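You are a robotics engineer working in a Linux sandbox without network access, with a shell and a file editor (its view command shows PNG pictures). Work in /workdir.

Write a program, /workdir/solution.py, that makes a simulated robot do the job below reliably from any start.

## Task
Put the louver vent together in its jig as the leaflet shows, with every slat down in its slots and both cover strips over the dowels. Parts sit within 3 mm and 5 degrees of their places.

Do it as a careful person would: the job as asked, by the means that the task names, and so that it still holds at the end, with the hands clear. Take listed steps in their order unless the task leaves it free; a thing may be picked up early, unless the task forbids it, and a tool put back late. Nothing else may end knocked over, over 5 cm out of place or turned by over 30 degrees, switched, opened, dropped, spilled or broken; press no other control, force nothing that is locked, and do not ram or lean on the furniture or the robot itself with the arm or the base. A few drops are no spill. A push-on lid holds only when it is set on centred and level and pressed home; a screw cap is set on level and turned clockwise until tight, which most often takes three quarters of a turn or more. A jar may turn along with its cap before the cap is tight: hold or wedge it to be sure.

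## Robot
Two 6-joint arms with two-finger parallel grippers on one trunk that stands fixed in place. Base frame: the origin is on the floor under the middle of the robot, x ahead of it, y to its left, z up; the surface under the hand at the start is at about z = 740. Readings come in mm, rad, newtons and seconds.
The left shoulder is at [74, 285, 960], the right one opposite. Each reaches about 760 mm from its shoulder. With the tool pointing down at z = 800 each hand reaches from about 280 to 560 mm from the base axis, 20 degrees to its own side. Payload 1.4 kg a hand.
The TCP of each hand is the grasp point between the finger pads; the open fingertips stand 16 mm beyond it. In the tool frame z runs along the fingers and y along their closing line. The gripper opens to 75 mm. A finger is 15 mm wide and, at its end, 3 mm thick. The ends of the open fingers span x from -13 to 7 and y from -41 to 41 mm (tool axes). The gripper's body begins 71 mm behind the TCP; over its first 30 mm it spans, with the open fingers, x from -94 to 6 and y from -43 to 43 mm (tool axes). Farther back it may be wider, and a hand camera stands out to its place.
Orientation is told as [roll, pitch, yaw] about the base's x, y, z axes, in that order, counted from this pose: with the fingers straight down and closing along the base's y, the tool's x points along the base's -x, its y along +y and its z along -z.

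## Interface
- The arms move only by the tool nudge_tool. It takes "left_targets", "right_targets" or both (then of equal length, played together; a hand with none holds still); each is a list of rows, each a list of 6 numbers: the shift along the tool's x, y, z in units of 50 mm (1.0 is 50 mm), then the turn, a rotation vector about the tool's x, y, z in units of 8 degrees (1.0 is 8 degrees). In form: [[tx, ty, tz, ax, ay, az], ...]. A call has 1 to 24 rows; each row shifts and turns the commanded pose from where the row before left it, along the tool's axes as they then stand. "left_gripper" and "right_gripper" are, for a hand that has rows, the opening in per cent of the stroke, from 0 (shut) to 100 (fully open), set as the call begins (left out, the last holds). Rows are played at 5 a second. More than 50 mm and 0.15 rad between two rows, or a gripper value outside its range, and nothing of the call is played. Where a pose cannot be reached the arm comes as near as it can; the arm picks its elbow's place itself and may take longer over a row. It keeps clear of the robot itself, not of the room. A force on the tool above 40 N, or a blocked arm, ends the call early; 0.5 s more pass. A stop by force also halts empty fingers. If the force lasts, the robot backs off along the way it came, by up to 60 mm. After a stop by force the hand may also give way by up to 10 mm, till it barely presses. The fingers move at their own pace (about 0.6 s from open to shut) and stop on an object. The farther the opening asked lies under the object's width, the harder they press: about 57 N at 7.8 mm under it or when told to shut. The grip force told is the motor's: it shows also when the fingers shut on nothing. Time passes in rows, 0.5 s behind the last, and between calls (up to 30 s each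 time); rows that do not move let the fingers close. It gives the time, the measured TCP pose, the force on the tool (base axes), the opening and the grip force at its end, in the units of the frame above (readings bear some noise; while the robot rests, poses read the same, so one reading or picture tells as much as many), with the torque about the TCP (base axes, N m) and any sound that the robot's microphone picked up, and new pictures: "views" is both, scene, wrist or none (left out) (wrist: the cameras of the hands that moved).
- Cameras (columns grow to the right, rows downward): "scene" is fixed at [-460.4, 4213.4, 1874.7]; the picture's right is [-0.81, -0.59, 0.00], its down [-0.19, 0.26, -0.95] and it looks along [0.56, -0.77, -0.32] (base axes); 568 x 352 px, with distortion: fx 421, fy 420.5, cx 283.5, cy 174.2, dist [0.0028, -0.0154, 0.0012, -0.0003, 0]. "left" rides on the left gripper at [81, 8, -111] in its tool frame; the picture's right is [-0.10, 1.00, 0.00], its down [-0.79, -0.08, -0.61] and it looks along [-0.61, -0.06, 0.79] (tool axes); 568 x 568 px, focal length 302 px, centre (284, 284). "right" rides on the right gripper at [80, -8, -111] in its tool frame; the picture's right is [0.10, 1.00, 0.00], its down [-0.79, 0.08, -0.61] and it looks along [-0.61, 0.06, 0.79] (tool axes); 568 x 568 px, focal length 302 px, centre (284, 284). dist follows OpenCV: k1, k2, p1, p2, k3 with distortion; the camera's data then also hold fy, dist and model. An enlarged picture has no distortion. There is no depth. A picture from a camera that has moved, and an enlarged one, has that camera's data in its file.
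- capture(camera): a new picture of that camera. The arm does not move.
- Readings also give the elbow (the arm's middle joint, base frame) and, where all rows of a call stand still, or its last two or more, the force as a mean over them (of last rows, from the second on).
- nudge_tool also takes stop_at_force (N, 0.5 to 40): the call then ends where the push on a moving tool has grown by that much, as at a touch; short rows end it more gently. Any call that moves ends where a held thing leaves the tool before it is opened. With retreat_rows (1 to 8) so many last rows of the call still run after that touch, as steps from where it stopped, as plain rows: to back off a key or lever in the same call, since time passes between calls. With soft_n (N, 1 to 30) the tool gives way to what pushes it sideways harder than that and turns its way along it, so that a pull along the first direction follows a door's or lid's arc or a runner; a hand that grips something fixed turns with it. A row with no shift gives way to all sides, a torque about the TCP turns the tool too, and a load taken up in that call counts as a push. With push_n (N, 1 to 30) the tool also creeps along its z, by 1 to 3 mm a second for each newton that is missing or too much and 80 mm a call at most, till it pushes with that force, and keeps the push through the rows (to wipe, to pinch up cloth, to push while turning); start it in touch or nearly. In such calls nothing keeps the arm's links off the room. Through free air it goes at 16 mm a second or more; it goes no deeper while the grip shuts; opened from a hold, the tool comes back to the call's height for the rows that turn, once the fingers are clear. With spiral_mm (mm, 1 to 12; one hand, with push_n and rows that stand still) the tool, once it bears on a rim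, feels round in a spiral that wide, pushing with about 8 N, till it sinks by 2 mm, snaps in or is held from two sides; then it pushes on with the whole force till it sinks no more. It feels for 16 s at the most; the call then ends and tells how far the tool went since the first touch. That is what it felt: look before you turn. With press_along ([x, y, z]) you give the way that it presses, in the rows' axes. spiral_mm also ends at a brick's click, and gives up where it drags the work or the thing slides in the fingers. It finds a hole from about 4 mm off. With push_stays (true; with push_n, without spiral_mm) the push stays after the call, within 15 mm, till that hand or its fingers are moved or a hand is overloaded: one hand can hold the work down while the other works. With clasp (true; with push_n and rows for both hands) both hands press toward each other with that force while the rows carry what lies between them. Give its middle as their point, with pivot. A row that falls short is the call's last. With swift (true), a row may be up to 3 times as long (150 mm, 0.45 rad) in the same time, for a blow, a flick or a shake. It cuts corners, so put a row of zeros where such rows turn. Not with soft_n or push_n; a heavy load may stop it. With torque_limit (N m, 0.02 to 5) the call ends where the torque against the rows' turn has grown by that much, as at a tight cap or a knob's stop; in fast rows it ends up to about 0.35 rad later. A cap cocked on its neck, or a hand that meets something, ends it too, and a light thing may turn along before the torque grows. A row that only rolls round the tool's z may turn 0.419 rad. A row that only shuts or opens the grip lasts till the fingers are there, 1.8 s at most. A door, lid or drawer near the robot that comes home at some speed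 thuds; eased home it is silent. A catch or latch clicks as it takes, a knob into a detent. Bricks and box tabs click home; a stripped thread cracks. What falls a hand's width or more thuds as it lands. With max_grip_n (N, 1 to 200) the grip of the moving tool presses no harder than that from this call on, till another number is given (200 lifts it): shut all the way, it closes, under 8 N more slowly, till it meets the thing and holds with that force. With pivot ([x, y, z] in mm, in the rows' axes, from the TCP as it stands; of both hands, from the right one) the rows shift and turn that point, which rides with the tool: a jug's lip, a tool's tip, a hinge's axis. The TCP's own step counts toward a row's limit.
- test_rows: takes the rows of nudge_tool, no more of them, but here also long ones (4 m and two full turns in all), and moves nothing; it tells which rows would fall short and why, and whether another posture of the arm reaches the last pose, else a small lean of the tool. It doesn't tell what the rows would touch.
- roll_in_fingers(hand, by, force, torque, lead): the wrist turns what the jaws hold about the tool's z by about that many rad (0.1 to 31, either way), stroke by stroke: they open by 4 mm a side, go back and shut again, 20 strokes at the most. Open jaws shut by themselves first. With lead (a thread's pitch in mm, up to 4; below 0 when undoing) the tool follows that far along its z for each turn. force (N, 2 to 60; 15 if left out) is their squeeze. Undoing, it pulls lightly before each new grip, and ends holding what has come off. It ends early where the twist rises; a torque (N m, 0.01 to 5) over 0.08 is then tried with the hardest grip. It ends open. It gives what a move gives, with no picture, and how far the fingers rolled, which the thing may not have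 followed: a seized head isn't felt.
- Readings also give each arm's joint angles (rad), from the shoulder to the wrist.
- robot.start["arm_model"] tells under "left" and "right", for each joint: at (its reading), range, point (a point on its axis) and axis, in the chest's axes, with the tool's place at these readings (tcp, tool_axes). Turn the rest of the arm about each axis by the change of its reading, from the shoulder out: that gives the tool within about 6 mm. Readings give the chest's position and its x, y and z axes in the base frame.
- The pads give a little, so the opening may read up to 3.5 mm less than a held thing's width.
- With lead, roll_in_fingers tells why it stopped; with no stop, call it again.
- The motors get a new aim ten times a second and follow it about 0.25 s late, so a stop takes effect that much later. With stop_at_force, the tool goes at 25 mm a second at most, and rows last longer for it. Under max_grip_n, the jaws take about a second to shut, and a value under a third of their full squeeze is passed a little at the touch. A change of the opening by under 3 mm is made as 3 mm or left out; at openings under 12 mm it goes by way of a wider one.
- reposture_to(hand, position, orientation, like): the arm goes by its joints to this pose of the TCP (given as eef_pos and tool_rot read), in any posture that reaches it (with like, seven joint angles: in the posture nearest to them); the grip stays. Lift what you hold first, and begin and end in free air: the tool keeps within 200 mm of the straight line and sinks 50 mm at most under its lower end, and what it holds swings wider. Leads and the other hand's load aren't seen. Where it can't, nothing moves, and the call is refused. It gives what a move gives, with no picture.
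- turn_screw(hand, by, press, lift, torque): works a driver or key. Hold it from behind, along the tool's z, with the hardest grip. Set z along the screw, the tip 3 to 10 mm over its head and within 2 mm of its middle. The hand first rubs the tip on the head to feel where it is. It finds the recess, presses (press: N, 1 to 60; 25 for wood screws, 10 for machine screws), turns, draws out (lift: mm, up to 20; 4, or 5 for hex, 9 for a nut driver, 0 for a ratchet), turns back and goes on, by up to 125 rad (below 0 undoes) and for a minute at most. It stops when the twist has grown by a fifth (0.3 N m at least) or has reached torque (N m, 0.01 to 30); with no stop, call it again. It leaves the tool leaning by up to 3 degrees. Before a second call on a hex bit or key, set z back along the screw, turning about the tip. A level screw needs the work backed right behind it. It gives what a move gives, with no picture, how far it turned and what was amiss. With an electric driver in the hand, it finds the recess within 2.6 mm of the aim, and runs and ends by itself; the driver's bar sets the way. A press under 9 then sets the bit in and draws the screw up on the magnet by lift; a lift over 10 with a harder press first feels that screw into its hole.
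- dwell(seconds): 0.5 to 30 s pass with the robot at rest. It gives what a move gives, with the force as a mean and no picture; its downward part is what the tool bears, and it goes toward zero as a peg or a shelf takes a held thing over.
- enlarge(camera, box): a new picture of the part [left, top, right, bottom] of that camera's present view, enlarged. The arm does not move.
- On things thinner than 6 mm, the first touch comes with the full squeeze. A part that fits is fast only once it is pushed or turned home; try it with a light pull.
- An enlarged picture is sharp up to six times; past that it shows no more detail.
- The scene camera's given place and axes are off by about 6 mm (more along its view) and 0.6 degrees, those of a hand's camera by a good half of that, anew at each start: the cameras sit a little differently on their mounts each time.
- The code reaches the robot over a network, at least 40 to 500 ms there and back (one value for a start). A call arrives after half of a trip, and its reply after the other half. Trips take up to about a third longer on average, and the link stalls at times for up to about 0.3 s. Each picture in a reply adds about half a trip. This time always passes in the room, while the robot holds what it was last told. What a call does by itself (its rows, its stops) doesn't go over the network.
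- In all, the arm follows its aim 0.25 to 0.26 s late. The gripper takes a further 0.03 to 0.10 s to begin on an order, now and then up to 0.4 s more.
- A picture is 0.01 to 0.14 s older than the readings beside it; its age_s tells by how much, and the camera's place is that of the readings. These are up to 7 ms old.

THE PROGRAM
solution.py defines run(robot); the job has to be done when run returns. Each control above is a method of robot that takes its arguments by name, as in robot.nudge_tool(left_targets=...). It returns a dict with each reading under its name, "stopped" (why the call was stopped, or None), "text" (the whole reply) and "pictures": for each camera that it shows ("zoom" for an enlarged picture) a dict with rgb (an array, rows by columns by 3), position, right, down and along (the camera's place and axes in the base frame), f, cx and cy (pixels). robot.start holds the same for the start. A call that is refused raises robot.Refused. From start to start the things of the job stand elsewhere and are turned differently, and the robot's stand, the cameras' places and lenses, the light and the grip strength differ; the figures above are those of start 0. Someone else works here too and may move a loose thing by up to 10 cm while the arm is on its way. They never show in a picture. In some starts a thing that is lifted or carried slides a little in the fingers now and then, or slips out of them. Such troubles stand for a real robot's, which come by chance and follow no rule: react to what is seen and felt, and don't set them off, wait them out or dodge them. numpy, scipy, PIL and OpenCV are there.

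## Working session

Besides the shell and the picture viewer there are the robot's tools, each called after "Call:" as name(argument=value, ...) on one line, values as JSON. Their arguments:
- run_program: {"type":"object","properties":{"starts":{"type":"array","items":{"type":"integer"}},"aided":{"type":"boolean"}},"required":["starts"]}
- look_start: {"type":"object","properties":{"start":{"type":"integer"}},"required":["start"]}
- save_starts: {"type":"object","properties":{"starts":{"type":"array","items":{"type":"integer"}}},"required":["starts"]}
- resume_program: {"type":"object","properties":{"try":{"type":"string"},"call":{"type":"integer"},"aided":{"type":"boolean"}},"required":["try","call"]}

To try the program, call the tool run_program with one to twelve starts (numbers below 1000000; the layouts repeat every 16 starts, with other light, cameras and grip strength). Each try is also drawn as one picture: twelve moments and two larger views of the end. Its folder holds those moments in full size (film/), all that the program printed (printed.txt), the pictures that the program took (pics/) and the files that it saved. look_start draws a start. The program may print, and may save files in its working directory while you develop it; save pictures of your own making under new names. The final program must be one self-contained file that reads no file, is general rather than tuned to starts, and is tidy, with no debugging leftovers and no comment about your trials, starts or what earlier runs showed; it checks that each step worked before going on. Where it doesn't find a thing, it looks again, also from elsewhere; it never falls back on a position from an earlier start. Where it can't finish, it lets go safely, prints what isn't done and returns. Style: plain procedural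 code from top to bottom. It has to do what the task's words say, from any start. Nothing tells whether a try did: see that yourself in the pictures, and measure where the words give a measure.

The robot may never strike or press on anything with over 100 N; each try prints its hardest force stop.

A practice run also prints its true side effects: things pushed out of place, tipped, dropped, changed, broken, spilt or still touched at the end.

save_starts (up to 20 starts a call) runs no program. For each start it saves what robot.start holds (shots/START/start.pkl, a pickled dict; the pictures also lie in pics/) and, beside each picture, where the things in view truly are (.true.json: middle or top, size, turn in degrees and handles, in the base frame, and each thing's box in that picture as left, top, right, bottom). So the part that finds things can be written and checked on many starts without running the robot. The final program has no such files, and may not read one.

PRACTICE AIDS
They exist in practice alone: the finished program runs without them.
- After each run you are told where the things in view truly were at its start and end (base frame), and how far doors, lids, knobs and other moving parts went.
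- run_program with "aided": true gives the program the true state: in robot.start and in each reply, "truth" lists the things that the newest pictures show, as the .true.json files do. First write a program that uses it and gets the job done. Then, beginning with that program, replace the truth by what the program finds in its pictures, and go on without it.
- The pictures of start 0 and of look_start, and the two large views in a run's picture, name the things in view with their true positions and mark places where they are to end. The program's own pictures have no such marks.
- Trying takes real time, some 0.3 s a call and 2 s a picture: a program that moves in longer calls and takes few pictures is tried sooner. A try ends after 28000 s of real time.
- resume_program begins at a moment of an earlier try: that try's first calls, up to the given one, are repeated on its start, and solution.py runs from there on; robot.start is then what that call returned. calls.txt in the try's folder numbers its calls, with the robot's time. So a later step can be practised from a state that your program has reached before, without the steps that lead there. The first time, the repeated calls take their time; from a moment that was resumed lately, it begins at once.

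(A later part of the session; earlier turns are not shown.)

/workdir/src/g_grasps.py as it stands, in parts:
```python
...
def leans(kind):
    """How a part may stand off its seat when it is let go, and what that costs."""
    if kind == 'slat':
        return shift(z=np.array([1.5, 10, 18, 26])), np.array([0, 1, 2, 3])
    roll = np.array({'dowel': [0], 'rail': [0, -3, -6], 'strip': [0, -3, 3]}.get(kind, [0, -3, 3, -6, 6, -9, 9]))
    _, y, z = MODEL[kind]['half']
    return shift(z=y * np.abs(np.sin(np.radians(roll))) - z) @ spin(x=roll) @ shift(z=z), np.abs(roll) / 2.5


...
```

```bash
cd /workdir; cat src/d_vision.py; cat tools/build.sh tools/trace.py
```

```text
# ---------------------------------------------------------------- fitting edges to pictures

FREE_ROWS = 392                # below this row the hand's own body fills its picture
FIT_FLOOR = spread(0.12, 0.04)
SURPRISE = spread(2.5, 0.5)    # how far an arm may stand from its error model in a new kind of posture


def make_view(hand, picture):
    rgb = np.asarray(picture['rgb'])
    return dict(hand=hand, reply=JOB['reply'], f=picture['f'], centre=np.array([picture['cx'], picture['cy']]) - 0.5,
                log=np.log(rgb.astype(np.float32) + 12), horizon=(FREE_ROWS - 284) / 302)


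def project(view, points):
    return view['f'] * points[..., :2] / np.maximum(points[..., 2:], 1) + view['centre']


def in_picture(view, points, border=4):
    pixels = project(view, points)
    inside = ((pixels > border) & (pixels < len(view['log']) - 1 - border)).all(-1)
    return inside & (points[..., 2] > 30) & (points[..., 1] < view['horizon'] * points[..., 2])


def finger_offsets(width):
    return {'finger+': shift(y=width / 2), 'finger-': shift(y=-width / 2)}


def hand_bodies(T, width, own=False):
    """What a hand hides, as pose, kind and margin."""
    bodies = [(T @ offset, kind, 2.0) for kind, offset in finger_offsets(width).items()]
    return bodies if own else bodies + [(T, 'palm', 2.0)]


def bodies_in_room(hand, own=True):
    """What may hide things from a hand's camera, with or without its own fingers."""
    bodies = [(pose(name), NODE[name]['kind'], -0.3) for name in things()]
    bodies += [(np.eye(4), 'beam', 3), (np.eye(4), 'mast', 0)] + hand_bodies(pose(OTHER[hand]), ARM[OTHER[hand]]['width'])
    return bodies + hand_bodies(pose(hand), ARM[hand]['width'], True) * own


def hidden(eye, points, bodies):
    """True where the line of sight from the eye to a point passes through a body."""
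    hit = np.zeros(len(points), bool)
    rays = unit(points - eye)
    for T, kind, margin in bodies:
        model, to = MODEL[kind], T[:3, 3] - eye
        near = ~hit & (to @ to - np.maximum(rays @ to, 0) ** 2 < 1.1 * model['half'] @ model['half'])
        if near.any():
            normals = model['solids'][..., :3]
            outside = normals @ (-to @ T[:3, :3]) + model['solids'][..., 3] - margin
            rate = np.einsum('nk,spk->nsp', (points[near] - eye) @ T[:3, :3], normals)
            t = -outside / np.where(np.abs(rate) < 1e-9, 1e-9, rate)
            enter, leave = np.where(rate <= -1e-9, t, 0).max(2), np.where(rate > -1e-9, t, 1).min(2)
            hit[near] = (np.maximum(enter, 0) < np.minimum(leave, 1)).any(1)
    return hit


def model_edges(kind, T, eye):
    """Edge samples of a thing in its own frame; those of a dowel depend on where it is seen from."""
    if kind != 'dowel':
        return MODEL[kind]['edges']
    x, y, z = put(inv(T), [eye])[0]
    t = np.radians([-50, -25, 0, 25, 50])
    edges = [MODEL[kind]['edges']]
    for end in (-1, 1):
        side = -1 if x * end > 29 else 1
        radius, reach = (3.2, 29) if abs(x - 29 * end) < np.hypot(y, z) else (5, 27)
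        edges.append(np.c_[triple(end * reach, radius * np.sin(t), side * radius * np.cos(t)),
                           triple(0, np.cos(t), -side * np.sin(t)), 1 + 0 * t])
    edges = np.vstack(edges)
    R = turn([np.arctan2(-y, z), 0, 0])
    return np.c_[edges[:, :3] @ R.T, edges[:, 3:6] @ R.T, edges[:, 6]]


def visible_edges(view, C, kind, T, bodies):
    """The samples that the camera at C sees, their pixels and normals, and how a twist moves them."""
    edges = model_edges(kind, T, C[:3, 3])
    seen = inv(C) @ T
    edges = edges[in_picture(view, put(seen, edges[:, :3]))]
    edges = edges[~hidden(C[:3, 3], put(T, edges[:, :3]), bodies)]
    points = put(seen, edges[:, :3])
    tangents = project(view, points + edges[:, 3:6] @ seen[:3, :3].T) - project(view, points)
    long = np.linalg.norm(tangents, axis=1) > 0.15 * view['f'] / points[:, 2]
    edges, points, tangents = edges[long], points[long], unit(tangents[long])
    normals = np.c_[-tangents[:, 1], tangents[:, 0]]
    pull = np.c_[normals, -(normals * points[:, :2]).sum(1) / points[:, 2]] * view['f'] / points[:, 2:]
    pull = pull @ seen[:3, :3]
    return edges, project(view, points), normals, np.c_[pull, np.cross(edges[:, :3], pull)]


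def sample(image, pixels):
    flat = pixels.reshape(len(pixels), -1, 2).astype(np.float32)
    values = cv2.remap(image, flat[..., 0], flat[..., 1], cv2.INTER_LINEAR, borderMode=cv2.BORDER_REPLICATE)
    return values.reshape(pixels.shape[:-1] + image.shape[2:])


def edge_peaks(view, pixels, normals, reach, blur, inward=None):
    """Offsets and strengths of the clearest steps along each normal; with inward, of steps to red."""
    steps = np.arange(-reach - 3, reach + 3.1, 0.5)
    along = pixels[:, None] + steps[:, None] * normals[:, None]
    sideways = 1.5 * np.c_[normals[:, 1], -normals[:, 0]][:, None]
    profile = sum(sample(view['log'], along + s * sideways) for s in (-1, 0, 1)) / 3
    slope = gaussian_filter1d(profile, 2 * blur, axis=1, order=1)[:, 6:-6] * 2 * blur / 0.9
    if inward is None:
        slope = np.sqrt((slope ** 2).mean(2))
    else:
        slope = 2 * (slope[..., 0] - slope[..., 1]) * np.sign((normals * inward).sum(1, keepdims=True))
    inner = slope[:, 1:-1]
    tops = np.where((inner > slope[:, :-2]) & (inner >= slope[:, 2:]) & (inner > 0.012), inner, 0)
    j = np.argsort(-tops, axis=1)[:, :3 + reach // 6]
    a, b, c, height = (np.take_along_axis(v, j, 1) for v in (slope[:, :-2], inner, slope[:, 2:], tops))
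    offsets = (j + 1 + np.clip(0.5 * (a - c) / np.minimum(a - 2 * b + c, -1e-9), -0.5, 0.5)) / 2 - reach
    return offsets, height ** 2 / (height ** 2 + 0.04 ** 2)


def best_draw(offsets, strengths, weights, A, reach, fine):
    """The draw z of the prior whose shifts A z meet the most edges, by annealed sampling."""
    rng, steps = JOB['rng'], np.arange(-reach, reach + 0.1, 0.5)
    rows = np.arange(len(A)) * (len(steps) + 2)
    draws = rng.standard_normal((1500, 6))
    draws[0] = 0
    width = max(np.sqrt((A ** 2).sum(1).mean()) / 3, fine)
    while True:
        table = (strengths[..., None] * np.exp(-0.5 * ((offsets[..., None] - steps) / width) ** 2)).max(1)
        table = np.pad(table * weights[:, None], ((0, 0), (1, 1))).ravel()
        stride = np.linalg.cholesky(np.linalg.inv(3 * A.T @ A / len(A) / width ** 2 + 4 * np.eye(6)))
        for _ in range(2):
            bins = np.clip(np.rint(2 * (draws @ A.T + reach)).astype(int) + 1, 0, len(steps) + 1)
            score = table[bins + rows].sum(1) - 0.7 * (draws ** 2).sum(1)
            best = draws[np.argsort(-score)[:20]]
            draws = np.repeat(best, 20, 0) + rng.standard_normal((400, 6)) @ stride.T * rng.uniform(0.2, 1.2, (400, 1))
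            draws[::20] = best
        if width <= fine:
            return best[0]
        width = max(width / 1.7, fine)


def fit_edges(view, C, kind, T, prior, bodies):
    """Fit one model to a view. Gives the measurement and how well the edges bear it out, or None."""
    d, own = np.zeros(6), [kind] * ('solids' in MODEL[kind])
    for first in (True, False):
        moved = T @ twist(d)
        edges, pixels, normals, J = visible_edges(view, C, kind, moved, bodies + [(moved, k, -0.3) for k in own])
        if len(edges) < 10:
            return None
        weights = edges[:, 6]
        scale = view['f'] / np.median(put(inv(C) @ moved, edges[:, :3])[:, 2])
        fine = np.hypot(0.7, 0.3 * scale)
        doubt = np.sqrt(np.einsum('ni,ij,nj->n', J, prior, J).mean()) if first else 0
        reach = int(np.clip(3 * doubt + 3 * fine, 4, 70))
        inward = project(view, (inv(C) @ moved)[:3, 3]) - pixels if kind == 'dowel' else None
        offsets, strengths = edge_peaks(view, pixels, normals, reach, np.hypot(0.85, 0.25 * scale), inward)
        offsets += (J @ d)[:, None]
        if doubt > fine:
            root = np.linalg.cholesky(prior)
            d = root @ best_draw(offsets, strengths, weights, J @ root, reach, 1.2 * fine)
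        for width in fine * np.array([1.5, 1.2, 1, 1, 1]):
            near = strengths * np.exp(-0.5 * ((offsets - (J @ d)[:, None]) / width) ** 2)
            total = near.sum(1)
            borne = total / (total + 0.15)
            W = J.T * (borne * weights / (1.3 * width) ** 2)
            H, g = W @ J, W @ ((near * offsets).sum(1) / np.maximum(total, 1e-12))
            d = prior @ np.linalg.solve(np.eye(6) + H @ prior, g)
        if np.abs(J @ d).max() < 2 * fine:
            break
    met = near.max(1)
    ends = (np.abs(J[:, 0]) > 0.5 * np.linalg.norm(J[:, :3], axis=1)) & (np.abs(edges[:, 0]) > 0.75 * MODEL[kind]['half'][0])
    tally = np.array([[weights[part] @ met[part], weights[part].sum()] for part in (~ends, ends)])
    return dict(H=H, g=g, twist=d, tally=tally)


def support(tally):
    """A tally holds the edge samples that were met and those in sight: of the body, and of the ends."""
    return tally[:, 0].sum() / (tally[:, 1].sum() + 3)


def credit(tally):
    """Like support, but the ends count for much: a bar that slid along itself misses only there."""
    return (tally[:, 0] / (tally[:, 1] + (8, 3))) @ (0.6, 0.4)


def measure(view, name, least=0.42):
    """Fit a thing to a view and take the fit in if the picture bears it out. Gives the edge tally."""
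    camera, kind, T = view['hand'] + ' camera', NODE[name]['kind'], pose(name)
    C = pose(camera)
    if not in_picture(view, put(inv(C) @ T, MODEL[kind]['edges'][::2, :3])).any():
        return np.zeros((2, 2))
    A = relation(name, camera)
    bodies = [b for b in bodies_in_room(view['hand']) if b[1] != kind or not np.array_equal(b[0], T)]
    fit = fit_edges(view, C, kind, T, A @ JOB['P'] @ A.T + np.diag(FIT_FLOOR ** 2), bodies)
    if fit is None:
        return np.zeros((2, 2))
    if support(fit['tally']) > least:
        absorb(A, fit['H'], fit['g'], FIT_FLOOR)
    return fit['tally']


def measure_fingers(view):
    """Fit the open fingers to their own camera's picture, which tells how it sits on its mount."""
    take_reading(view['reply'])
    hand, camera = view['hand'], view['hand'] + ' camera'
    both = [MODEL[kind]['edges'] + np.r_[T[:3, 3], 0, 0, 0, 0] for kind, T in finger_offsets(ARM[hand]['width']).items()]
    MODEL['fingers'] = dict(edges=np.vstack(both), half=MODEL['finger+']['half'])
    A = relation(hand, camera)
    fit = fit_edges(view, pose(camera), 'fingers', pose(hand), A @ JOB['P'] @ A.T + np.diag(FIT_FLOOR ** 2), [])
    if fit and support(fit['tally']) > 0.55:
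        absorb(A, fit['H'], fit['g'], spread(0.3, 1.0))


def register(view, names):
    """Fit things that stand still to a view all at once, which finds the camera's place even if it is far off."""
    take_reading(view['reply'])
    hand, camera = view['hand'], view['hand'] + ' camera'
    C, bodies, rows = pose(camera), bodies_in_room(view['hand']), []
    for name in names:
        kind, T = NODE[name]['kind'], inv(pose('jig')) @ pose(name)
        edges = visible_edges(view, C, kind, pose(name), bodies)[0]
        rows.append(np.c_[put(T, edges[:, :3]), edges[:, 3:6] @ T[:3, :3].T, edges[:, 6] * min(0.6, 70 / (len(edges) + 1))])
    MODEL['room'] = dict(edges=np.vstack(rows), half=MODEL['jig']['half'])
    A, play = relation('jig', camera), NODE[hand + ' play']['at']
    root = A[:, play] * SURPRISE
    fit = fit_edges(view, C, 'room', pose('jig'), A @ JOB['P'] @ A.T + root @ root.T, [])
    if fit and fit['tally'][:, 1].sum() > 45 and support(fit['tally']) > 0.4:
        surprise = np.linalg.solve(A[:, play], fit['twist'])
        JOB['P'][play, play] += np.outer(surprise, surprise) / 2
        absorb(A, fit['H'] / 4, fit['g'] / 4, FIT_FLOOR)


def measure_all(view, names=None):
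    """Fit the things to a view, those that the camera's place is best fixed by first."""
    take_reading(view['reply'])
    C = inv(pose(view['hand'] + ' camera'))

    def worth(name):
        edges = MODEL[NODE[name]['kind']]['edges']
        own = JOB['P'][NODE[name]['at'], NODE[name]['at']]
        sure = 1 if name == 'jig' else 1 / (1 + np.trace(own[:3, :3]))
        return sure * in_picture(view, put(C @ pose(name), edges[:, :3])).sum()

    names = [n for n in things() if n not in ('leaflet', 'comb', 'block')] if names is None else names
    return {name: measure(view, name) for name in sorted(names, key=worth, reverse=True)}


# ---------------------------------------------------------------- finding things

def on_level(view, C, pixels, height):
    """Where the rays through these pixels meet a level plane."""
    rays = np.concatenate([(pixels - view['centre']) / view['f'], np.ones(pixels.shape[:-1] + (1,))], -1) @ C[:3, :3].T
    return C[:3, 3] + rays * (height - C[2, 3]) / np.minimum(rays[..., 2:], -1e-3)


def off_stops(points):
    """How far points in the jig's frame lie beside the middle lines of its stops."""
    x, y = np.abs(points[..., 0]) - STOP[0] - 8.5, np.abs(points[..., 1]) - STOP[1] - 8.5
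    return np.minimum(np.hypot(x - np.clip(x, -63, 0), y), np.hypot(x, y - np.clip(y, -53, 0)))


def sight_jig(view):
    """Lay the stops over the red pixels of a view, then fit the jig's edges. True if they hold."""
    take_reading(view['reply'])
    saved, camera, rng = snapshot(), view['hand'] + ' camera', JOB['rng']
    r, g, b = cv2.split(cv2.GaussianBlur(view['log'], (0, 0), 0.7))
    pixels = np.argwhere((r - 2 * g + b)[:FREE_ROWS] > 0.4)[:, ::-1]
    ground = on_level(view, pose(camera), pixels, TABLE + BOARD + 10)
    near = np.flatnonzero(np.hypot(ground[:, 0], ground[:, 1]) < 1000)
    if len(near) < 200:
        return False
    near = rng.choice(near, 150, p=unit(np.linalg.norm(ground[near] - pose(camera)[:3, 3], axis=1)) ** 2)
    if 'jig' not in NODE:
        middle = np.percentile(ground[near], [10, 90], axis=0).mean(0)
        set_node('jig', None, shift(*middle[:2], TABLE), spread((70, 70, 0), (0, 0, 15)), 'jig')
    A, eye = relation('jig', camera), inv(pose('jig')) @ pose(camera)
    rays = np.c_[(pixels[near] - view['centre']) / view['f'], np.ones(len(near))]
    root = np.linalg.cholesky(A @ JOB['P'] @ A.T)
    draws = rng.standard_normal((6000, 6))
    for width in np.geomspace(40, 7, 14):
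        eyes = inv(twist(draws @ root.T)) @ eye
        way = rays @ np.swapaxes(eyes[:, :3, :3], 1, 2)
        hits = eyes[:, None, :3, 3] + way * (BOARD + 10 - eyes[:, None, 2:3, 3]) / np.minimum(way[..., 2:], -1e-3)
        score = np.exp(-0.5 * (off_stops(hits) / width) ** 2).sum(1) - 0.6 * (draws ** 2).sum(1)
        order = np.argsort(-score)[:60]
        best, hits = draws[order], hits[order[0]]
        draws = best[rng.integers(60, size=1200)] + rng.multivariate_normal(np.zeros(6), 0.7 * np.cov(best.T), 1200)
    met = hits[off_stops(hits) < 14]
    if (np.bincount((met[:, :2] > 0) @ [1, 2], minlength=4) > 4).sum() >= 3:
        seen, H = inv(eye) @ twist(root @ best[0]), np.diag(spread(5, 1.5) ** -2.0)
        for last in (False, False, True):
            P = JOB['P'].copy()
< truncated lines 291-331 >
...per edges of a thing at rest, with those of the slats in it."""
    kind, rows = NODE[name]['kind'], []
    members = [(rest, kind)]
    if kind == 'comb':
        members = [(rest @ NODE[n]['T'], 'slat') for n in family(name)[1:]]
    for T, kind in members:
        edges = model_edges(kind, T, T[:3, 3] + 1000 * UP)
        edges = np.c_[put(T, edges[:, :3]), edges[:, 3:6] @ T[:3, :3].T, edges[:, 6]]
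        upper = (edges[:, 2] > T[2, 3] - 0.1) & (np.abs(edges[:, 5]) < 0.1)
        rows.append(edges[upper | (kind == 'leaflet')])
    edges = np.vstack(rows)
    lengthwise = np.abs(edges[:, 3]) > 0.99
    level = edges[lengthwise, 2].max()
    guides = np.unique(np.round(edges[lengthwise & (edges[:, 2] > level - 0.1), 1], 1))
    guides = guides if len(members) > 1 else guides[[0, -1]]
    edges[:, 6] = np.where(lengthwise, 0.6 / lengthwise.sum(), 0.4 / max((~lengthwise).sum(), 1))
    edges = edges[JOB['rng'].permutation(len(edges))[:100]]
    return edges, guides, level


def look_up(maps, layer, pixels):
    pixels = np.clip(np.rint(pixels), 0, maps.shape[1] - 1).astype(int)
    return maps[layer, pixels[..., 1], pixels[..., 0]].astype(np.float32)


def outline_score(view, C, edges, T):
    """Evidence of a view for an outline at each pose, and the share of it that the view shows."""
    seen = inv(C) @ T
    pixels = project(view, put(seen, edges[:, :3]))
    tangents = project(view, put(seen, edges[:, :3] + edges[:, 3:6])) - pixels
    way = np.rint(np.arctan2(tangents[..., 0], -tangents[..., 1]) * 8 / np.pi).astype(int) % 8
    value = look_up(view['maps'], way, pixels)
    weights = edges[:, 6] / edges[:, 6].sum()
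    return np.maximum(value, 0) @ weights, (value >= 0) @ weights


def distinct(places, score, count, mm, degrees):
    """The best places, no two of them alike."""
    kept, order = [], np.argsort(-score)[:3000]
    while len(order) and len(kept) < count:
        kept.append(order[0])
        d = places[order] - places[order[0]]
        order = order[(np.hypot(d[:, 0], d[:, 1]) > mm) | (np.abs((d[:, 2] + 180) % 360 - 180) > degrees)]
    return places[kept], score[kept]


def level_pose(places, height):
    return shift(places[:, 0], places[:, 1], height) @ spin(z=places[:, 2])


def places_by_edges(name, views, cameras, rest, height):
    """Lay the outline along the straight segments of each view. Gives the places and their judge."""
    edges, guides, level = top_outline(name, rest)
    half, found = np.abs(edges[:, 0]).max(), [np.zeros((0, 3))]
    turns = (0, 180) if 'stile' in name or name == 'comb' else (0,)
    for view, C in zip(views, cameras):
        places = []
        for a, b in on_level(view, C, view['segments'], height + level)[..., :2] @ [1, 1j]:
            spare = half + 8 - abs(b - a) / 2
            if 0 < spare < 0.8 * half + 8 and abs(a + b) < 2200:
                slide, guide, flip = grid(np.arange(-spare, spare, 4), guides, turns)
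                yaw = np.angle(b - a) + np.radians(flip)
                middle = (a + b) / 2 + (slide - 1j * guide) * np.exp(1j * yaw)
                places.append(np.c_[middle.real, middle.imag, np.degrees(yaw)])
        if places:
            places = vacant(name, np.vstack(places), rest, height)
            value, share = outline_score(view, C, edges[:50], level_pose(places, height))
            found.append(distinct(places, (value + 0.06) / (share + 0.4), 25, 8, 3)[0])

    def judge(places):
        T = level_pose(places, height)
        value, share = np.sum([outline_score(view, C, edges, T) for view, C in zip(views, cameras)], 0)
        return (value + 0.06) / (share + 0.6)

    return np.vstack(found), judge


def places_by_colour(name, views, cameras, rest, height):
    """Dowels are redder than the wood round them. Gives places for them or their block, and the judge."""
    axis = triple([10, -4, 23] if name == 'block' else [0, -22, 22], 0, 0)
    members = [NODE[n]['T'] for n in family(name)[1:]] or [np.eye(4)]
    spots = np.vstack([put(rest @ T, axis) for T in members])

    def evidence(points):
        value = np.array([look_up(view['warmth'][None], 0, project(view, put(inv(C), points)))
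                          for view, C in zip(views, cameras)])
        return np.maximum(value, 0).sum(0) / ((value >= 0).sum(0) + 0.6)

    def judge(places):
        value = evidence(put(level_pose(places, height), spots)).reshape(len(places), len(members), 3)
        return (value.mean(2) + value.min(2)).mean(1) / 2

    cells = triple(*grid(np.arange(120, 900, 3), np.arange(-750, 750, 3), height + spots[0, 2]))
    cells = distinct(cells, evidence(cells), 150, 4, 1)[0]
    k, yaw = grid(np.arange(len(cells)), np.arange(0, 360, 3))
    middle = cells[k] @ [1, 1j, 0] - (spots[0] @ [1, 1j, 0]) * np.exp(1j * np.radians(yaw))
    return vacant(name, np.c_[middle.real, middle.imag, yaw], rest, height), judge


def likely_places(name, views, rest, floor):
    """The poses, with their scores, at which a thing lying on this floor fits all the views best."""
    half, cameras = MODEL[NODE[name]['kind']]['half'], []
    height = floor + np.abs(rest[2, :3]) @ half
    for view in views:
        take_reading(view['reply'])
        prepare_search(view)
        cameras.append(pose(view['hand'] + ' camera'))
    method = places_by_colour if NODE[name]['kind'] in ('dowel', 'block') else places_by_edges
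    places, judge = method(name, views, cameras, rest, height)
    if not len(places):
        return []
    for count, stride in ((40, 3.0), (20, 2.0), (10, 1.0)):
        places = np.repeat(distinct(places, judge(places), count, 10, 4)[0], 20, 0)
        steps = JOB['rng'].standard_normal(places.shape) * stride * (1, 1, 30 / half[0])
        places = places + steps * (np.arange(len(places)) % 20 > 0)[:, None]
    if 'stile' not in name and len(family(name)) == 1:
        places[:, 2] %= 180
    places, score = distinct(places, judge(places), 5, 14, 5)
    return list(zip(score, level_pose(places, height) @ rest))


def vacant(name, places, rest, height):
    """Those places at which a thing would be clear of the other things."""
    half = np.abs(rest[:3, :3]) @ MODEL[NODE[name]['kind']]['half']
    foot = triple(*grid(np.linspace(-0.9, 0.9, 5), (-0.7, 0.7), -1)) * half + 3 * UP
    places = places[(places[:, 0] > 100) & (np.abs(places[:, 1]) < 900)]
    for T, kind in obstacles(family(name)):
        size = MODEL[kind]['half']
        near = np.hypot(*(places[:, :2] - T[:2, 3]).T) < np.linalg.norm(half) + np.linalg.norm(size)
        points = put(inv(T) @ level_pose(places[near], height), foot)
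        near[near] = (np.abs(points) < size - 1).all(-1).any(-1)
        places = places[~near]
    return places


def rest_on(name, T, mm, degrees):
    """Start a thing afresh at a pose in the room, lying level there."""
    upright = np.abs(T[2, :3]) ** 2
    sigmas = spread(mm + (0.25 - mm) * upright, 0.12 + (degrees - 0.12) * upright)
    set_node(name, 'jig', inv(pose('jig')) @ T, sigmas)


def try_pose(name, T, views):
    """Set a thing at a pose and fit it to the views. Gives the tally of its edges."""
    rest_on(name, T, 2.5, 150 / MODEL[NODE[name]['kind']]['half'][0])
    members = [n for n in family(name) if n not in ('comb', 'block')]
    return sum(sum(measure_all(view, members).values()) for view in views)


def find(names, views, rests=((np.eye(4), TABLE),), least=0.45):
    """Look all over these views for things, in each way that they may lie, and keep the best find."""
    saved, best = snapshot(), (least, None)
    for name in names:
        guesses = [guess for rest, floor in rests for guess in likely_places(name, views, rest, floor)]
        guesses.sort(key=lambda guess: -guess[0])
        for rough, T in guesses[:5]:
            if rough > 0.75 * guesses[0][0]:
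                score = credit(try_pose(name, T, views))
                if score > best[0]:
                    best = score, snapshot()
                restore(saved)
    if best[1]:
        restore(best[1])
    return bool(best[1])


def list_things():
    """Name all the things of the job; the slats and dowels begin in their holders."""
    for name in ('leaflet', 'comb', 'block', 'near stile', 'far stile', 'rail 1', 'rail 2', 'strip 1', 'strip 2'):
        set_node(name, 'jig', np.eye(4), np.zeros(6), name.rstrip(' 12'))
        NODE[name]['known'] = False
    for k in range(8):
        set_node(f'slat {k + 1}', 'comb', shift(0, 28 * k - 98, 16), spread((1, 0.4, 0.2), (1.5, 0.1, 0.3)), 'slat')
    for k in range(4):
        set_node(f'dowel {k + 1}', 'block', shift(45 * k - 67.5, 0, 23) @ spin(y=-90),
                 spread((0.2, 0.6, 0.6), (0, 1.5, 1.5)), 'dowel')
#!/bin/bash
# build.sh [stop_after|None|clean] [RUN STATE] [extra.py]
cd /workdir; cat src/*.py > solution.py
if [ "$1" != clean ]; then echo "STOP_AFTER=${1:-None}" >> solution.py
 if [ -n "$2" ]; then echo "RESUME='/workdir/runs/$2/$3.pkl'" >> solution.py; python3 -c "import pickle;print('call',pickle.load(open('runs/$2/$3.pkl','rb'))[4])" 2>/dev/null; fi
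 cat tools/trace.py >> solution.py; [ -n "$4" ] && cat $4 >> solution.py; fi
python3 -m py_compile solution.py && wc -l solution.py
# development tail: wraps the program's functions, writes trace.txt, overlay pictures and a replay log
import pickle,time,os,traceback
np.set_printoptions(precision=1,suppress=True,linewidth=200)
TR=dict(f=None,n=0,calls=0,views=0,t0=time.time(),log=[],stop=globals().get('STOP_AFTER'),pics=True,quiet=0)
def note(*a):
    print(f"[{TR['calls']}]",*a,file=TR['f'],flush=True)
def _draw(v,names=None):
    im=np.clip(np.exp(v['log'])-12,0,255)[...,::-1]/255.;im=(255*im**.8).astype(np.uint8)
    im=cv2.resize(im,None,fx=1.5,fy=1.5,interpolation=cv2.INTER_CUBIC);C=pose(v['hand']+' camera');B=bodies_in_room(v['hand'])
    for n in things():
        if n in('comb','block'):continue
        e,uv,nn,J=visible_edges(v,C,NODE[n]['kind'],pose(n),B)
        for p in (uv+.5)*1.5-.5: cv2.circle(im,tuple((p*16).astype(int).tolist()),18,(255,0,255) if names and n in names else (0,255,0),-1,cv2.LINE_AA,4)
    cv2.imwrite(f"v{v['id']:03d}.jpg",im[::-1,::-1],[1,85])
def _dump(fn,x=None): pickle.dump((snapshot(),JOB['reply'],JOB['rng'],JOB['seated'],TR['calls'],TR['views'],x,JOB['bench']),open(fn+'.pkl','wb'))
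def _wrap(name,before=None,after=None):
    f=globals()[name]
    def g(*a,**k):
        c=before(*a,**k) if before else None
        try: r=f(*a,**k)
        except Setback as e:
            if not getattr(e,'told',0): e.told=1;note('SETBACK in',name,':',e);_dump(f"sb{TR['calls']:04d}",(name,a,k))
            raise
        if after: after(r,c,*a,**k)
        return r
    globals()[name]=g
def _tell(leg):
    G=leg['grasp'];k=NODE[leg['name']]['kind']
    o=f"{leg['name']} {leg['hand']} cost {leg['cost']:.1f} tip {put(G,[(0,0,16)])[0]} z {G[:3,2].round(2).tolist()}"
    if 'approach' in leg: o+=f" open {leg['opening']:.0f} askew {min(gap(leg['approach'],S@G)[1] for S in symmetries(k)):.0f}"
    return o+(f" stop {leg['stopover'][:3,3]} aloft {leg['aloft']}" if 'stopover' in leg else f" lift {leg['part'][2,3]:.1f} rel {leg['release']:.0f}")
def _dt(A,B): d=untwist(inv(A)@B);return np.r_[d[:3],np.degrees(d[3:])]
def _mv(r,c,*a): TR['views']+=1;r['id']=TR['views']
_wrap('make_view',after=_mv)
_wrap('next_leg',after=lambda r,c,s:note('LEG',_tell(r)))
def _rf(r,c,name,views,*a,**k):
    s=snapshot();t=[measure_all(v,[name])[name] for v in views];restore(s)
    note('  refit',name,r is not None,'v',[v['id'] for v in views],'moved',_dt(c,NODE[name]['T']),'tally',*[x.round().astype(int).ravel().tolist() for x in t])
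    if TR['pics']:
        for v in views: take_reading(v['reply']);_draw(v,[name])
    restore(s)
_wrap('refit',lambda name,*a,**k:NODE[name]['T'],_rf)
_wrap('settle',lambda *a,**k:TR['calls'],lambda r,c,h,T,*a,**k:note('  settle',h[0],TR['calls']-c,_dt(T,pose(h))) if TR['calls']-c>2 or gap(T,pose(h))[0]>1 else 0)
_wrap('set_grip',after=lambda r,c,h,w:note(f"  grip {h[0]} {w:.0f} -> {ARM[h]['width']} {JOB['reply'][h+'_grip_force']}N"))
def _os(r,c,*a):
    if TR.get('last')!=r.round(2).tolist(): note('  off',r.ravel(),'F',JOB['reply'][NODE[a[0]]['parent']+'_wrist_force'] if NODE[a[0]]['parent'] in HANDS else '')
    TR['last']=r.round(2).tolist()
_wrap('off_seat',after=_os)
def _fd(r,c,names,views,*a,**k):
    note('  find',names,r,[(n,pose(n)[:3,3].round().tolist(),round(np.degrees(np.arctan2(pose(n)[1,0],pose(n)[0,0])))) for n in names if known(n)],'v',views[0]['id'],views[-1]['id'])
    if len(views)<5 and TR['pics']:
        s=snapshot()
        for v in views: take_reading(v['reply']);_draw(v,names)
        restore(s)
_wrap('find',after=_fd)
for _n in('take','leave','put_in','check_seat','go','glide','choose_view','plan_leg'): _wrap(_n)
for _n in('search','push_home','drive_again','put_away','park'): _wrap(_n,lambda *a,_n=_n:note(' ',_n,[x for x in a if isinstance(x,str)]))
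class _Stop(BaseException): pass
def _fb(seat):
    _dump(f"state{len(JOB['seated']):02d}")
    if TR['stop'] is not None and len(JOB['seated'])>=TR['stop']: raise _Stop()
    note('SEAT',len(JOB['seated']),seat['title'],f"t={time.time()-TR['t0']:.0f} cpu={time.process_time():.0f}")
_wrap('fill',_fb)
class _Robot:
    def __init__(s,r): s.r=r;s.start=r.start;s.file=open('log.pkl','wb');s.keep('start',{},r.start)
    def keep(s,n,k,q):
        q=dict(q)
        if q.get('pictures'): q['pictures']={c:dict(p,rgb=cv2.imencode('.png',np.asarray(p['rgb']))[1]) for c,p in q['pictures'].items() if c!='scene'}
        pickle.dump((n,k,q),s.file);s.file.flush()
    def __getattr__(s,n):
        if n=='Refused': return s.r.Refused
        def f(**k):
            q=getattr(s.r,n)(**k);TR['calls']+=1;s.keep(n,k,q)
            if q.get('stopped'): note('  STOPPED',q['stopped'])
            for l in q['text'].split('\n'):
                if 'reach' in l or 'sound' in l or 'hear' in l: note('  TEXT',l[:200])
            return q
        return f
_run=run
if globals().get('RESUME'):
    _S=pickle.load(open(RESUME,'rb'));_ls=list_seats
    def start_filter(start): restore(_S[0]);JOB.update(reply=_S[1],rng=_S[2],seated=_S[3],bench=_S[7],shyness=0);TR['views']=_S[5];take_reading(start)
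    def measure_fingers(v): pass
    def survey(): pass
    def list_seats():
        seats=_ls()
        for s,n in zip(seats,_S[3]): s['name']=n
        return seats[len(_S[3]):]
    def _run(robot):
        JOB.update(robot=robot);build_models();start_filter(robot.start);TR['calls']=_S[4]
        for seat in list_seats():
            try: fill(seat)
            except DeadEnd as why: print('Not done',seat['title'],why);break
def run(robot):
    TR['f']=TR['f'] or open('trace.txt','w')
    try: _run(robot if getattr(robot,'replay',0) is True else _Robot(robot))
    except _Stop: pass
    except Exception: note(traceback.format_exc());print(traceback.format_exc()[-300:])
    note('END',len(JOB['seated']),f"t={time.time()-TR['t0']:.0f} cpu={time.process_time():.0f}");print('seated',len(JOB['seated']))
```

```bash
cd /workdir; cat tools/plans.py; grep -h "SEAT\|END" runs/016_start{1,3,8,14}/trace.txt; sed -i "s/'strip': \[0, -3, 3\]}/'strip': [0, -3, 3, -6, 6]}/" src/g_grasps.py; tools/build.sh; time python3 tools/plans.py 016_start3
```

```text
exec(open('/workdir/tools/dev.py').read());exec(open('/workdir/tools/replay.py').read())
def tell(leg):
    G=leg['grasp'];k=NODE[leg['name']]['kind'];z=G[:3,2]
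    p=np.degrees(np.arctan2(-G[0,0] ,-G[0,2])) if k=='dowel' else np.degrees(np.arcsin(G[0,2]))
    o=f"{leg['hand'][0].upper()}{leg['cost']:.0f}"
    if k!='dowel': o+=f"({put(G,[(0,0,16)])[0,0]:.0f},{p:.0f})"
    if 'approach' in leg and k not in('dowel',):
        e=min(gap(leg['approach'],S@G)[1] for S in symmetries(k))
        if e>1:o+=f'~{e:.0f}'
    if 'stopover' not in leg and k not in('dowel',):
        e=leg['part'][2,3]
        if e>1.6 or (k!='slat' and e>.1):o+=f'^{e:.0f}'
    return o+('' if 'stopover' not in leg else 'air' if leg['aloft'] else 'tab')
for s in sys.argv[1:]:
    _,seats=load_state(s,'state00');done=[];out=[];t=time.time()
    for seat in seats:
        legs=[];spare=[n for n in things() if NODE[n]['kind']==seat['kind'] and n not in done]
        for n in sorted({spare[0],spare[-1]}):
            try: legs.append(plan_leg(n,seat))
            except Setback: pass
        if not legs: out.append('NONE');n=spare[0]
        else: leg=min(legs,key=lambda l:l['cost']);n=leg['name'];out.append(tell(leg))
        done.append(n);seat['name']=n;set_node(n,'jig',seat['frame']@seat['fit'],np.zeros(6))
    print(s,pose('jig')[:2,3].round(),' '.join(out),round(time.time()-t))
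[42] SEAT 0 far stile t=64 cpu=11
[77] SEAT 1 near stile t=135 cpu=13
[117] SEAT 2 left rail t=220 cpu=15
[210] SEAT 3 right rail t=408 cpu=23
[249] SEAT 4 far left dowel t=479 cpu=26
[475] END 4 t=1096 cpu=38
[42] SEAT 0 far stile t=59 cpu=11
[85] SEAT 1 near stile t=137 cpu=14
[125] SEAT 2 left rail t=213 cpu=16
[182] SEAT 3 right rail t=333 cpu=20
[225] SEAT 4 far left dowel t=413 cpu=22
[488] END 4 t=1167 cpu=35
[42] SEAT 0 far stile t=70 cpu=11
[77] SEAT 1 near stile t=143 cpu=13
[186] SEAT 2 left rail t=380 cpu=27
[307] SEAT 3 right rail t=703 cpu=35
[361] SEAT 4 far left dowel t=805 cpu=40
[611] END 4 t=1377 cpu=58
[42] SEAT 0 far stile t=63 cpu=11
[81] SEAT 1 near stile t=131 cpu=13
[123] SEAT 2 left rail t=206 cpu=15
[423] SEAT 3 right rail t=1037 cpu=33
[471] SEAT 4 far left dowel t=1124 cpu=37
[646] END 4 t=1536 cpu=46
2147 solution.py
016_start3 [518.  61.] L7(-23,45)^3 L0(-1,12) R14(-62,35)air R3(-47,45) R17air R12air R11 R0 R0(-1,24) R0(-12,12) R0(-1,12) R0(-1,12) R0(-1,12) R0(-12,0) R0(-1,12) R6(-1,0)^26 L24(-23,12)air L2(-23,35) 9
real	0m9.906s
user	0m9.300s
sys	0m0.287s
```

Call:
run_program(starts=[1,3,5,14], aided=true)

```text
start 1: the program ran to its end; ended at 2084 s after 898 calls; force stops 0; side effects: none; picture: runs/019_start1/film.png
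truly, at the start (base frame, mm): slotted stile middle [388.0, 331.0, 759.0], turned 0.0 degrees; short rail middle [480.0, -295.0, 759.0], turned -90.0 degrees; cover strip middle [405.0, 468.0, 746.0], turned 0.0 degrees; slotted stile middle [395.0, 394.0, 759.0], turned 0.0 degrees; short rail middle [558.0, -304.0, 759.0], turned 94.0 degrees; cover strip middle [498.0, 547.0, 746.0], turned -7.0 degrees; louver slat middle [202.0, -241.0, 766.0], turned 178.0 degrees; louver slat middle [230.0, -239.0, 766.0], turned 177.0 degrees; louver slat middle [258.0, -237.0, 766.0], turned 179.0 degrees; louver slat middle [285.0, -235.0, 766.0], turned 178.0 degrees; louver slat middle [313.0, -233.0, 766.0], turned 178.0 degrees; louver slat middle [341.0, -231.0, 766.0], turned 176.0 degrees; louver slat middle [369.0, -229.0, 766.0], turned 178.0 degrees; louver slat middle [397.0, -227.0, 766.0], turned 178.0 degrees; dowel middle [218.0, -409.0, 774.0], turned -112.0 degrees; dowel middle [260.0, -426.0, 774.0], turned -112.0 degrees
truly, at the end (base frame, mm): slotted stile middle [258.0, 71.0, 771.0], turned -90.0 degrees; short rail middle [360.0, -79.0, 771.0], turned -180.0 degrees; cover strip middle [461.0, 70.0, 796.0], turned -90.0 degrees; slotted stile middle [461.0, 71.0, 771.0], turned -90.0 degrees; cover strip middle [258.0, 70.0, 796.0], turned -90.0 degrees; louver slat middle [361.0, -36.0, 772.0], turned -90.0 degrees; louver slat middle [360.0, -5.0, 772.0], turned -90.0 degrees; louver slat middle [360.0, 25.0, 772.0], turned -90.0 degrees; louver slat middle [361.0, 56.0, 772.0], turned -90.0 degrees; louver slat middle [361.0, 86.0, 772.0], turned -90.0 degrees; louver slat middle [360.0, 117.0, 772.0], turned -90.0 degrees; louver slat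 middle [360.0, 147.0, 772.0], turned -90.0 degrees; dowel middle [259.0, -79.0, 781.0], turned 45.0 degrees; dowel middle [461.0, -78.0, 781.0], turned -60.0 degrees; dowel block middle [280.0, -434.0, 751.0], turned -112.0 degrees; slat comb middle [299.0, -234.0, 750.0], turned -86.0 degrees
seated 18

start 3: the program ran to its end; ended at 2107 s after 969 calls; force stops 0; side effects: none; picture: runs/019_start3/film.png
truly, at the start (base frame, mm): slotted stile middle [510.0, 323.0, 759.0], turned 3.0 degrees; short rail middle [469.0, -478.0, 759.0], turned -2.0 degrees; cover strip middle [520.0, 453.0, 746.0], turned 0.0 degrees; slotted stile middle [506.0, 399.0, 759.0], turned -1.0 degrees; short rail middle [730.0, -306.0, 759.0], turned -146.0 degrees; cover strip middle [622.0, 582.0, 746.0], turned -163.0 degrees; louver slat middle [375.0, -218.0, 766.0], turned 90.0 degrees; louver slat middle [403.0, -219.0, 766.0], turned 179.0 degrees; louver slat middle [431.0, -220.0, 766.0], turned 90.0 degrees; louver slat middle [459.0, -221.0, 766.0], turned 90.0 degrees; louver slat middle [487.0, -221.0, 766.0], turned 90.0 degrees; louver slat middle [515.0, -222.0, 766.0], turned 90.0 degrees; louver slat middle [543.0, -223.0, 766.0], turned 90.0 degrees; louver slat middle [571.0, -224.0, 766.0], turned 90.0 degrees; dowel middle [417.0, -356.0, 774.0], turned -93.0 degrees; dowel middle [462.0, -358.0, 774.0], turned -93.0 degrees
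truly, at the end (base frame, mm): slotted stile middle [408.0, 71.0, 771.0], turned -90.0 degrees; short rail middle [509.0, -79.0, 771.0], turned 0.0 degrees; cover strip middle [610.0, 69.0, 796.0], turned -90.0 degrees; slotted stile middle [611.0, 69.0, 771.0], turned -90.0 degrees; short rail middle [510.0, 219.0, 771.0], turned 0.0 degrees; cover strip middle [409.0, 71.0, 796.0], turned 90.0 degrees; louver slat middle [509.0, 177.0, 772.0], turned -90.0 degrees; louver slat middle [509.0, 147.0, 772.0], turned -90.0 degrees; louver slat middle [510.0, 116.0, 772.0], turned -90.0 degrees; louver slat middle [509.0, 86.0, 772.0], turned -90.0 degrees; louver slat middle [509.0, 55.0, 772.0], turned -90.0 degrees; louver slat middle [509.0, 25.0, 772.0], turned -90.0 degrees; louver slat middle [509.0, -6.0, 772.0], turned -90.0 degrees; louver slat middle [509.0, -36.0, 772.0], turned -90.0 degrees; dowel middle [610.0, -79.0, 781.0], turned -61.0 degrees; dowel middle [408.0, -78.0, 781.0], turned -31.0 degrees
seated 18

start 5: the program ran to its end; ended at 348 s after 144 calls; force stops 0; side effects: none; picture: runs/019_start5/film.png
truly, at the start (base frame, mm): slotted stile middle [487.0, 304.0, 759.0], turned -1.0 degrees; short rail middle [565.0, -267.0, 759.0], turned -89.0 degrees; cover strip middle [621.0, 448.0, 746.0], turned 2.0 degrees; slotted stile middle [455.0, 372.0, 759.0], turned 0.0 degrees; short rail middle [623.0, -70.0, 759.0], turned -90.0 degrees; cover strip middle [556.0, 553.0, 746.0], turned 4.0 degrees; louver slat middle [298.0, -261.0, 766.0], turned -173.0 degrees; louver slat middle [326.0, -258.0, 766.0], turned 179.0 degrees; louver slat middle [354.0, -255.0, 766.0], turned 179.0 degrees; louver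 slat middle [382.0, -252.0, 766.0], turned 179.0 degrees; louver slat middle [410.0, -249.0, 766.0], turned 179.0 degrees; louver slat middle [438.0, -246.0, 766.0], turned 179.0 degrees; louver slat middle [465.0, -243.0, 766.0], turned 179.0 degrees; louver slat middle [493.0, -240.0, 766.0], turned 179.0 degrees; dowel middle [362.0, -452.0, 774.0], turned -75.0 degrees; dowel middle [406.0, -440.0, 774.0], turned -75.0 degrees
truly, at the end (base frame, mm): slotted stile middle [359.0, 70.0, 771.0], turned -90.0 degrees; short rail middle [565.0, -267.0, 759.0], turned -89.0 degrees; cover strip middle [621.0, 448.0, 746.0], turned 2.0 degrees; slotted stile middle [561.0, 69.0, 771.0], turned -90.0 degrees; short rail middle [623.0, -70.0, 759.0], turned -90.0 degrees; cover strip middle [556.0, 553.0, 746.0], turned 4.0 degrees; louver slat middle [298.0, -261.0, 766.0], turned -173.0 degrees; louver slat middle [326.0, -258.0, 766.0], turned 179.0 degrees; louver slat middle [354.0, -255.0, 766.0], turned 179.0 degrees; louver slat middle [382.0, -252.0, 766.0], turned 179.0 degrees; louver slat middle [410.0, -249.0, 766.0], turned 179.0 degrees; louver slat middle [438.0, -246.0, 766.0], turned 179.0 degrees; louver slat middle [465.0, -243.0, 766.0], turned 179.0 degrees; louver slat middle [493.0, -240.0, 766.0], turned 179.0 degrees; dowel middle [362.0, -452.0, 774.0], turned -75.0 degrees; dowel middle [406.0, -440.0, 774.0], turned -75.0 degrees
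Not done: the left rail and what follows it; no way to take it was found.
seated 2

start 14: the program ran to its end; ended at 1909 s after 866 calls; force stops 0; side effects: none; picture: runs/019_start14/film.png
truly, at the start (base frame, mm): slotted stile middle [361.0, 310.0, 759.0], turned -4.0 degrees; short rail middle [458.0, -300.0, 759.0], turned -91.0 degrees; cover strip middle [377.0, 443.0, 746.0], turned -1.0 degrees; slotted stile middle [390.0, 379.0, 759.0], turned -1.0 degrees; short rail middle [635.0, -261.0, 759.0], turned -118.0 degrees; cover strip middle [421.0, 541.0, 746.0], turned -167.0 degrees; louver slat middle [200.0, -233.0, 766.0], turned 178.0 degrees; louver slat middle [228.0, -235.0, 766.0], turned 176.0 degrees; louver slat middle [256.0, -237.0, 766.0], turned 176.0 degrees; louver slat middle [284.0, -239.0, 766.0], turned 178.0 degrees; louver slat middle [312.0, -241.0, 766.0], turned 178.0 degrees; louver slat middle [340.0, -243.0, 766.0], turned 176.0 degrees; louver slat middle [368.0, -245.0, 766.0], turned 178.0 degrees; louver slat middle [396.0, -247.0, 766.0], turned 178.0 degrees; dowel middle [235.0, -383.0, 774.0], turned -93.0 degrees; dowel middle [280.0, -385.0, 774.0], turned -93.0 degrees
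truly, at the end (base frame, mm): slotted stile middle [258.0, 71.0, 771.0], turned -90.0 degrees; short rail middle [359.0, 220.0, 771.0], turned 0.0 degrees; cover strip middle [460.0, 70.0, 796.0], turned -90.0 degrees; slotted stile middle [461.0, 71.0, 771.0], turned -90.0 degrees; short rail middle [359.0, -79.0, 771.0], turned 180.0 degrees; cover strip middle [258.0, 71.0, 796.0], turned 90.0 degrees; louver slat middle [360.0, -36.0, 772.0], turned -90.0 degrees; louver slat middle [359.0, -5.0, 772.0], turned -90.0 degrees; louver slat middle [360.0, 25.0, 772.0], turned -90.0 degrees; louver slat middle [359.0, 56.0, 772.0], turned -90.0 degrees; louver slat middle [359.0, 86.0, 772.0], turned -90.0 degrees; louver slat middle [361.0, 117.0, 772.0], turned -90.0 degrees; louver slat middle [360.0, 147.0, 772.0], turned -90.0 degrees; louver slat middle [359.0, 178.0, 772.0], turned -90.0 degrees; dowel middle [259.0, -78.0, 781.0], turned 60.0 degrees; dowel middle [461.0, -79.0, 781.0], turned -29.0 degrees
seated 18
```

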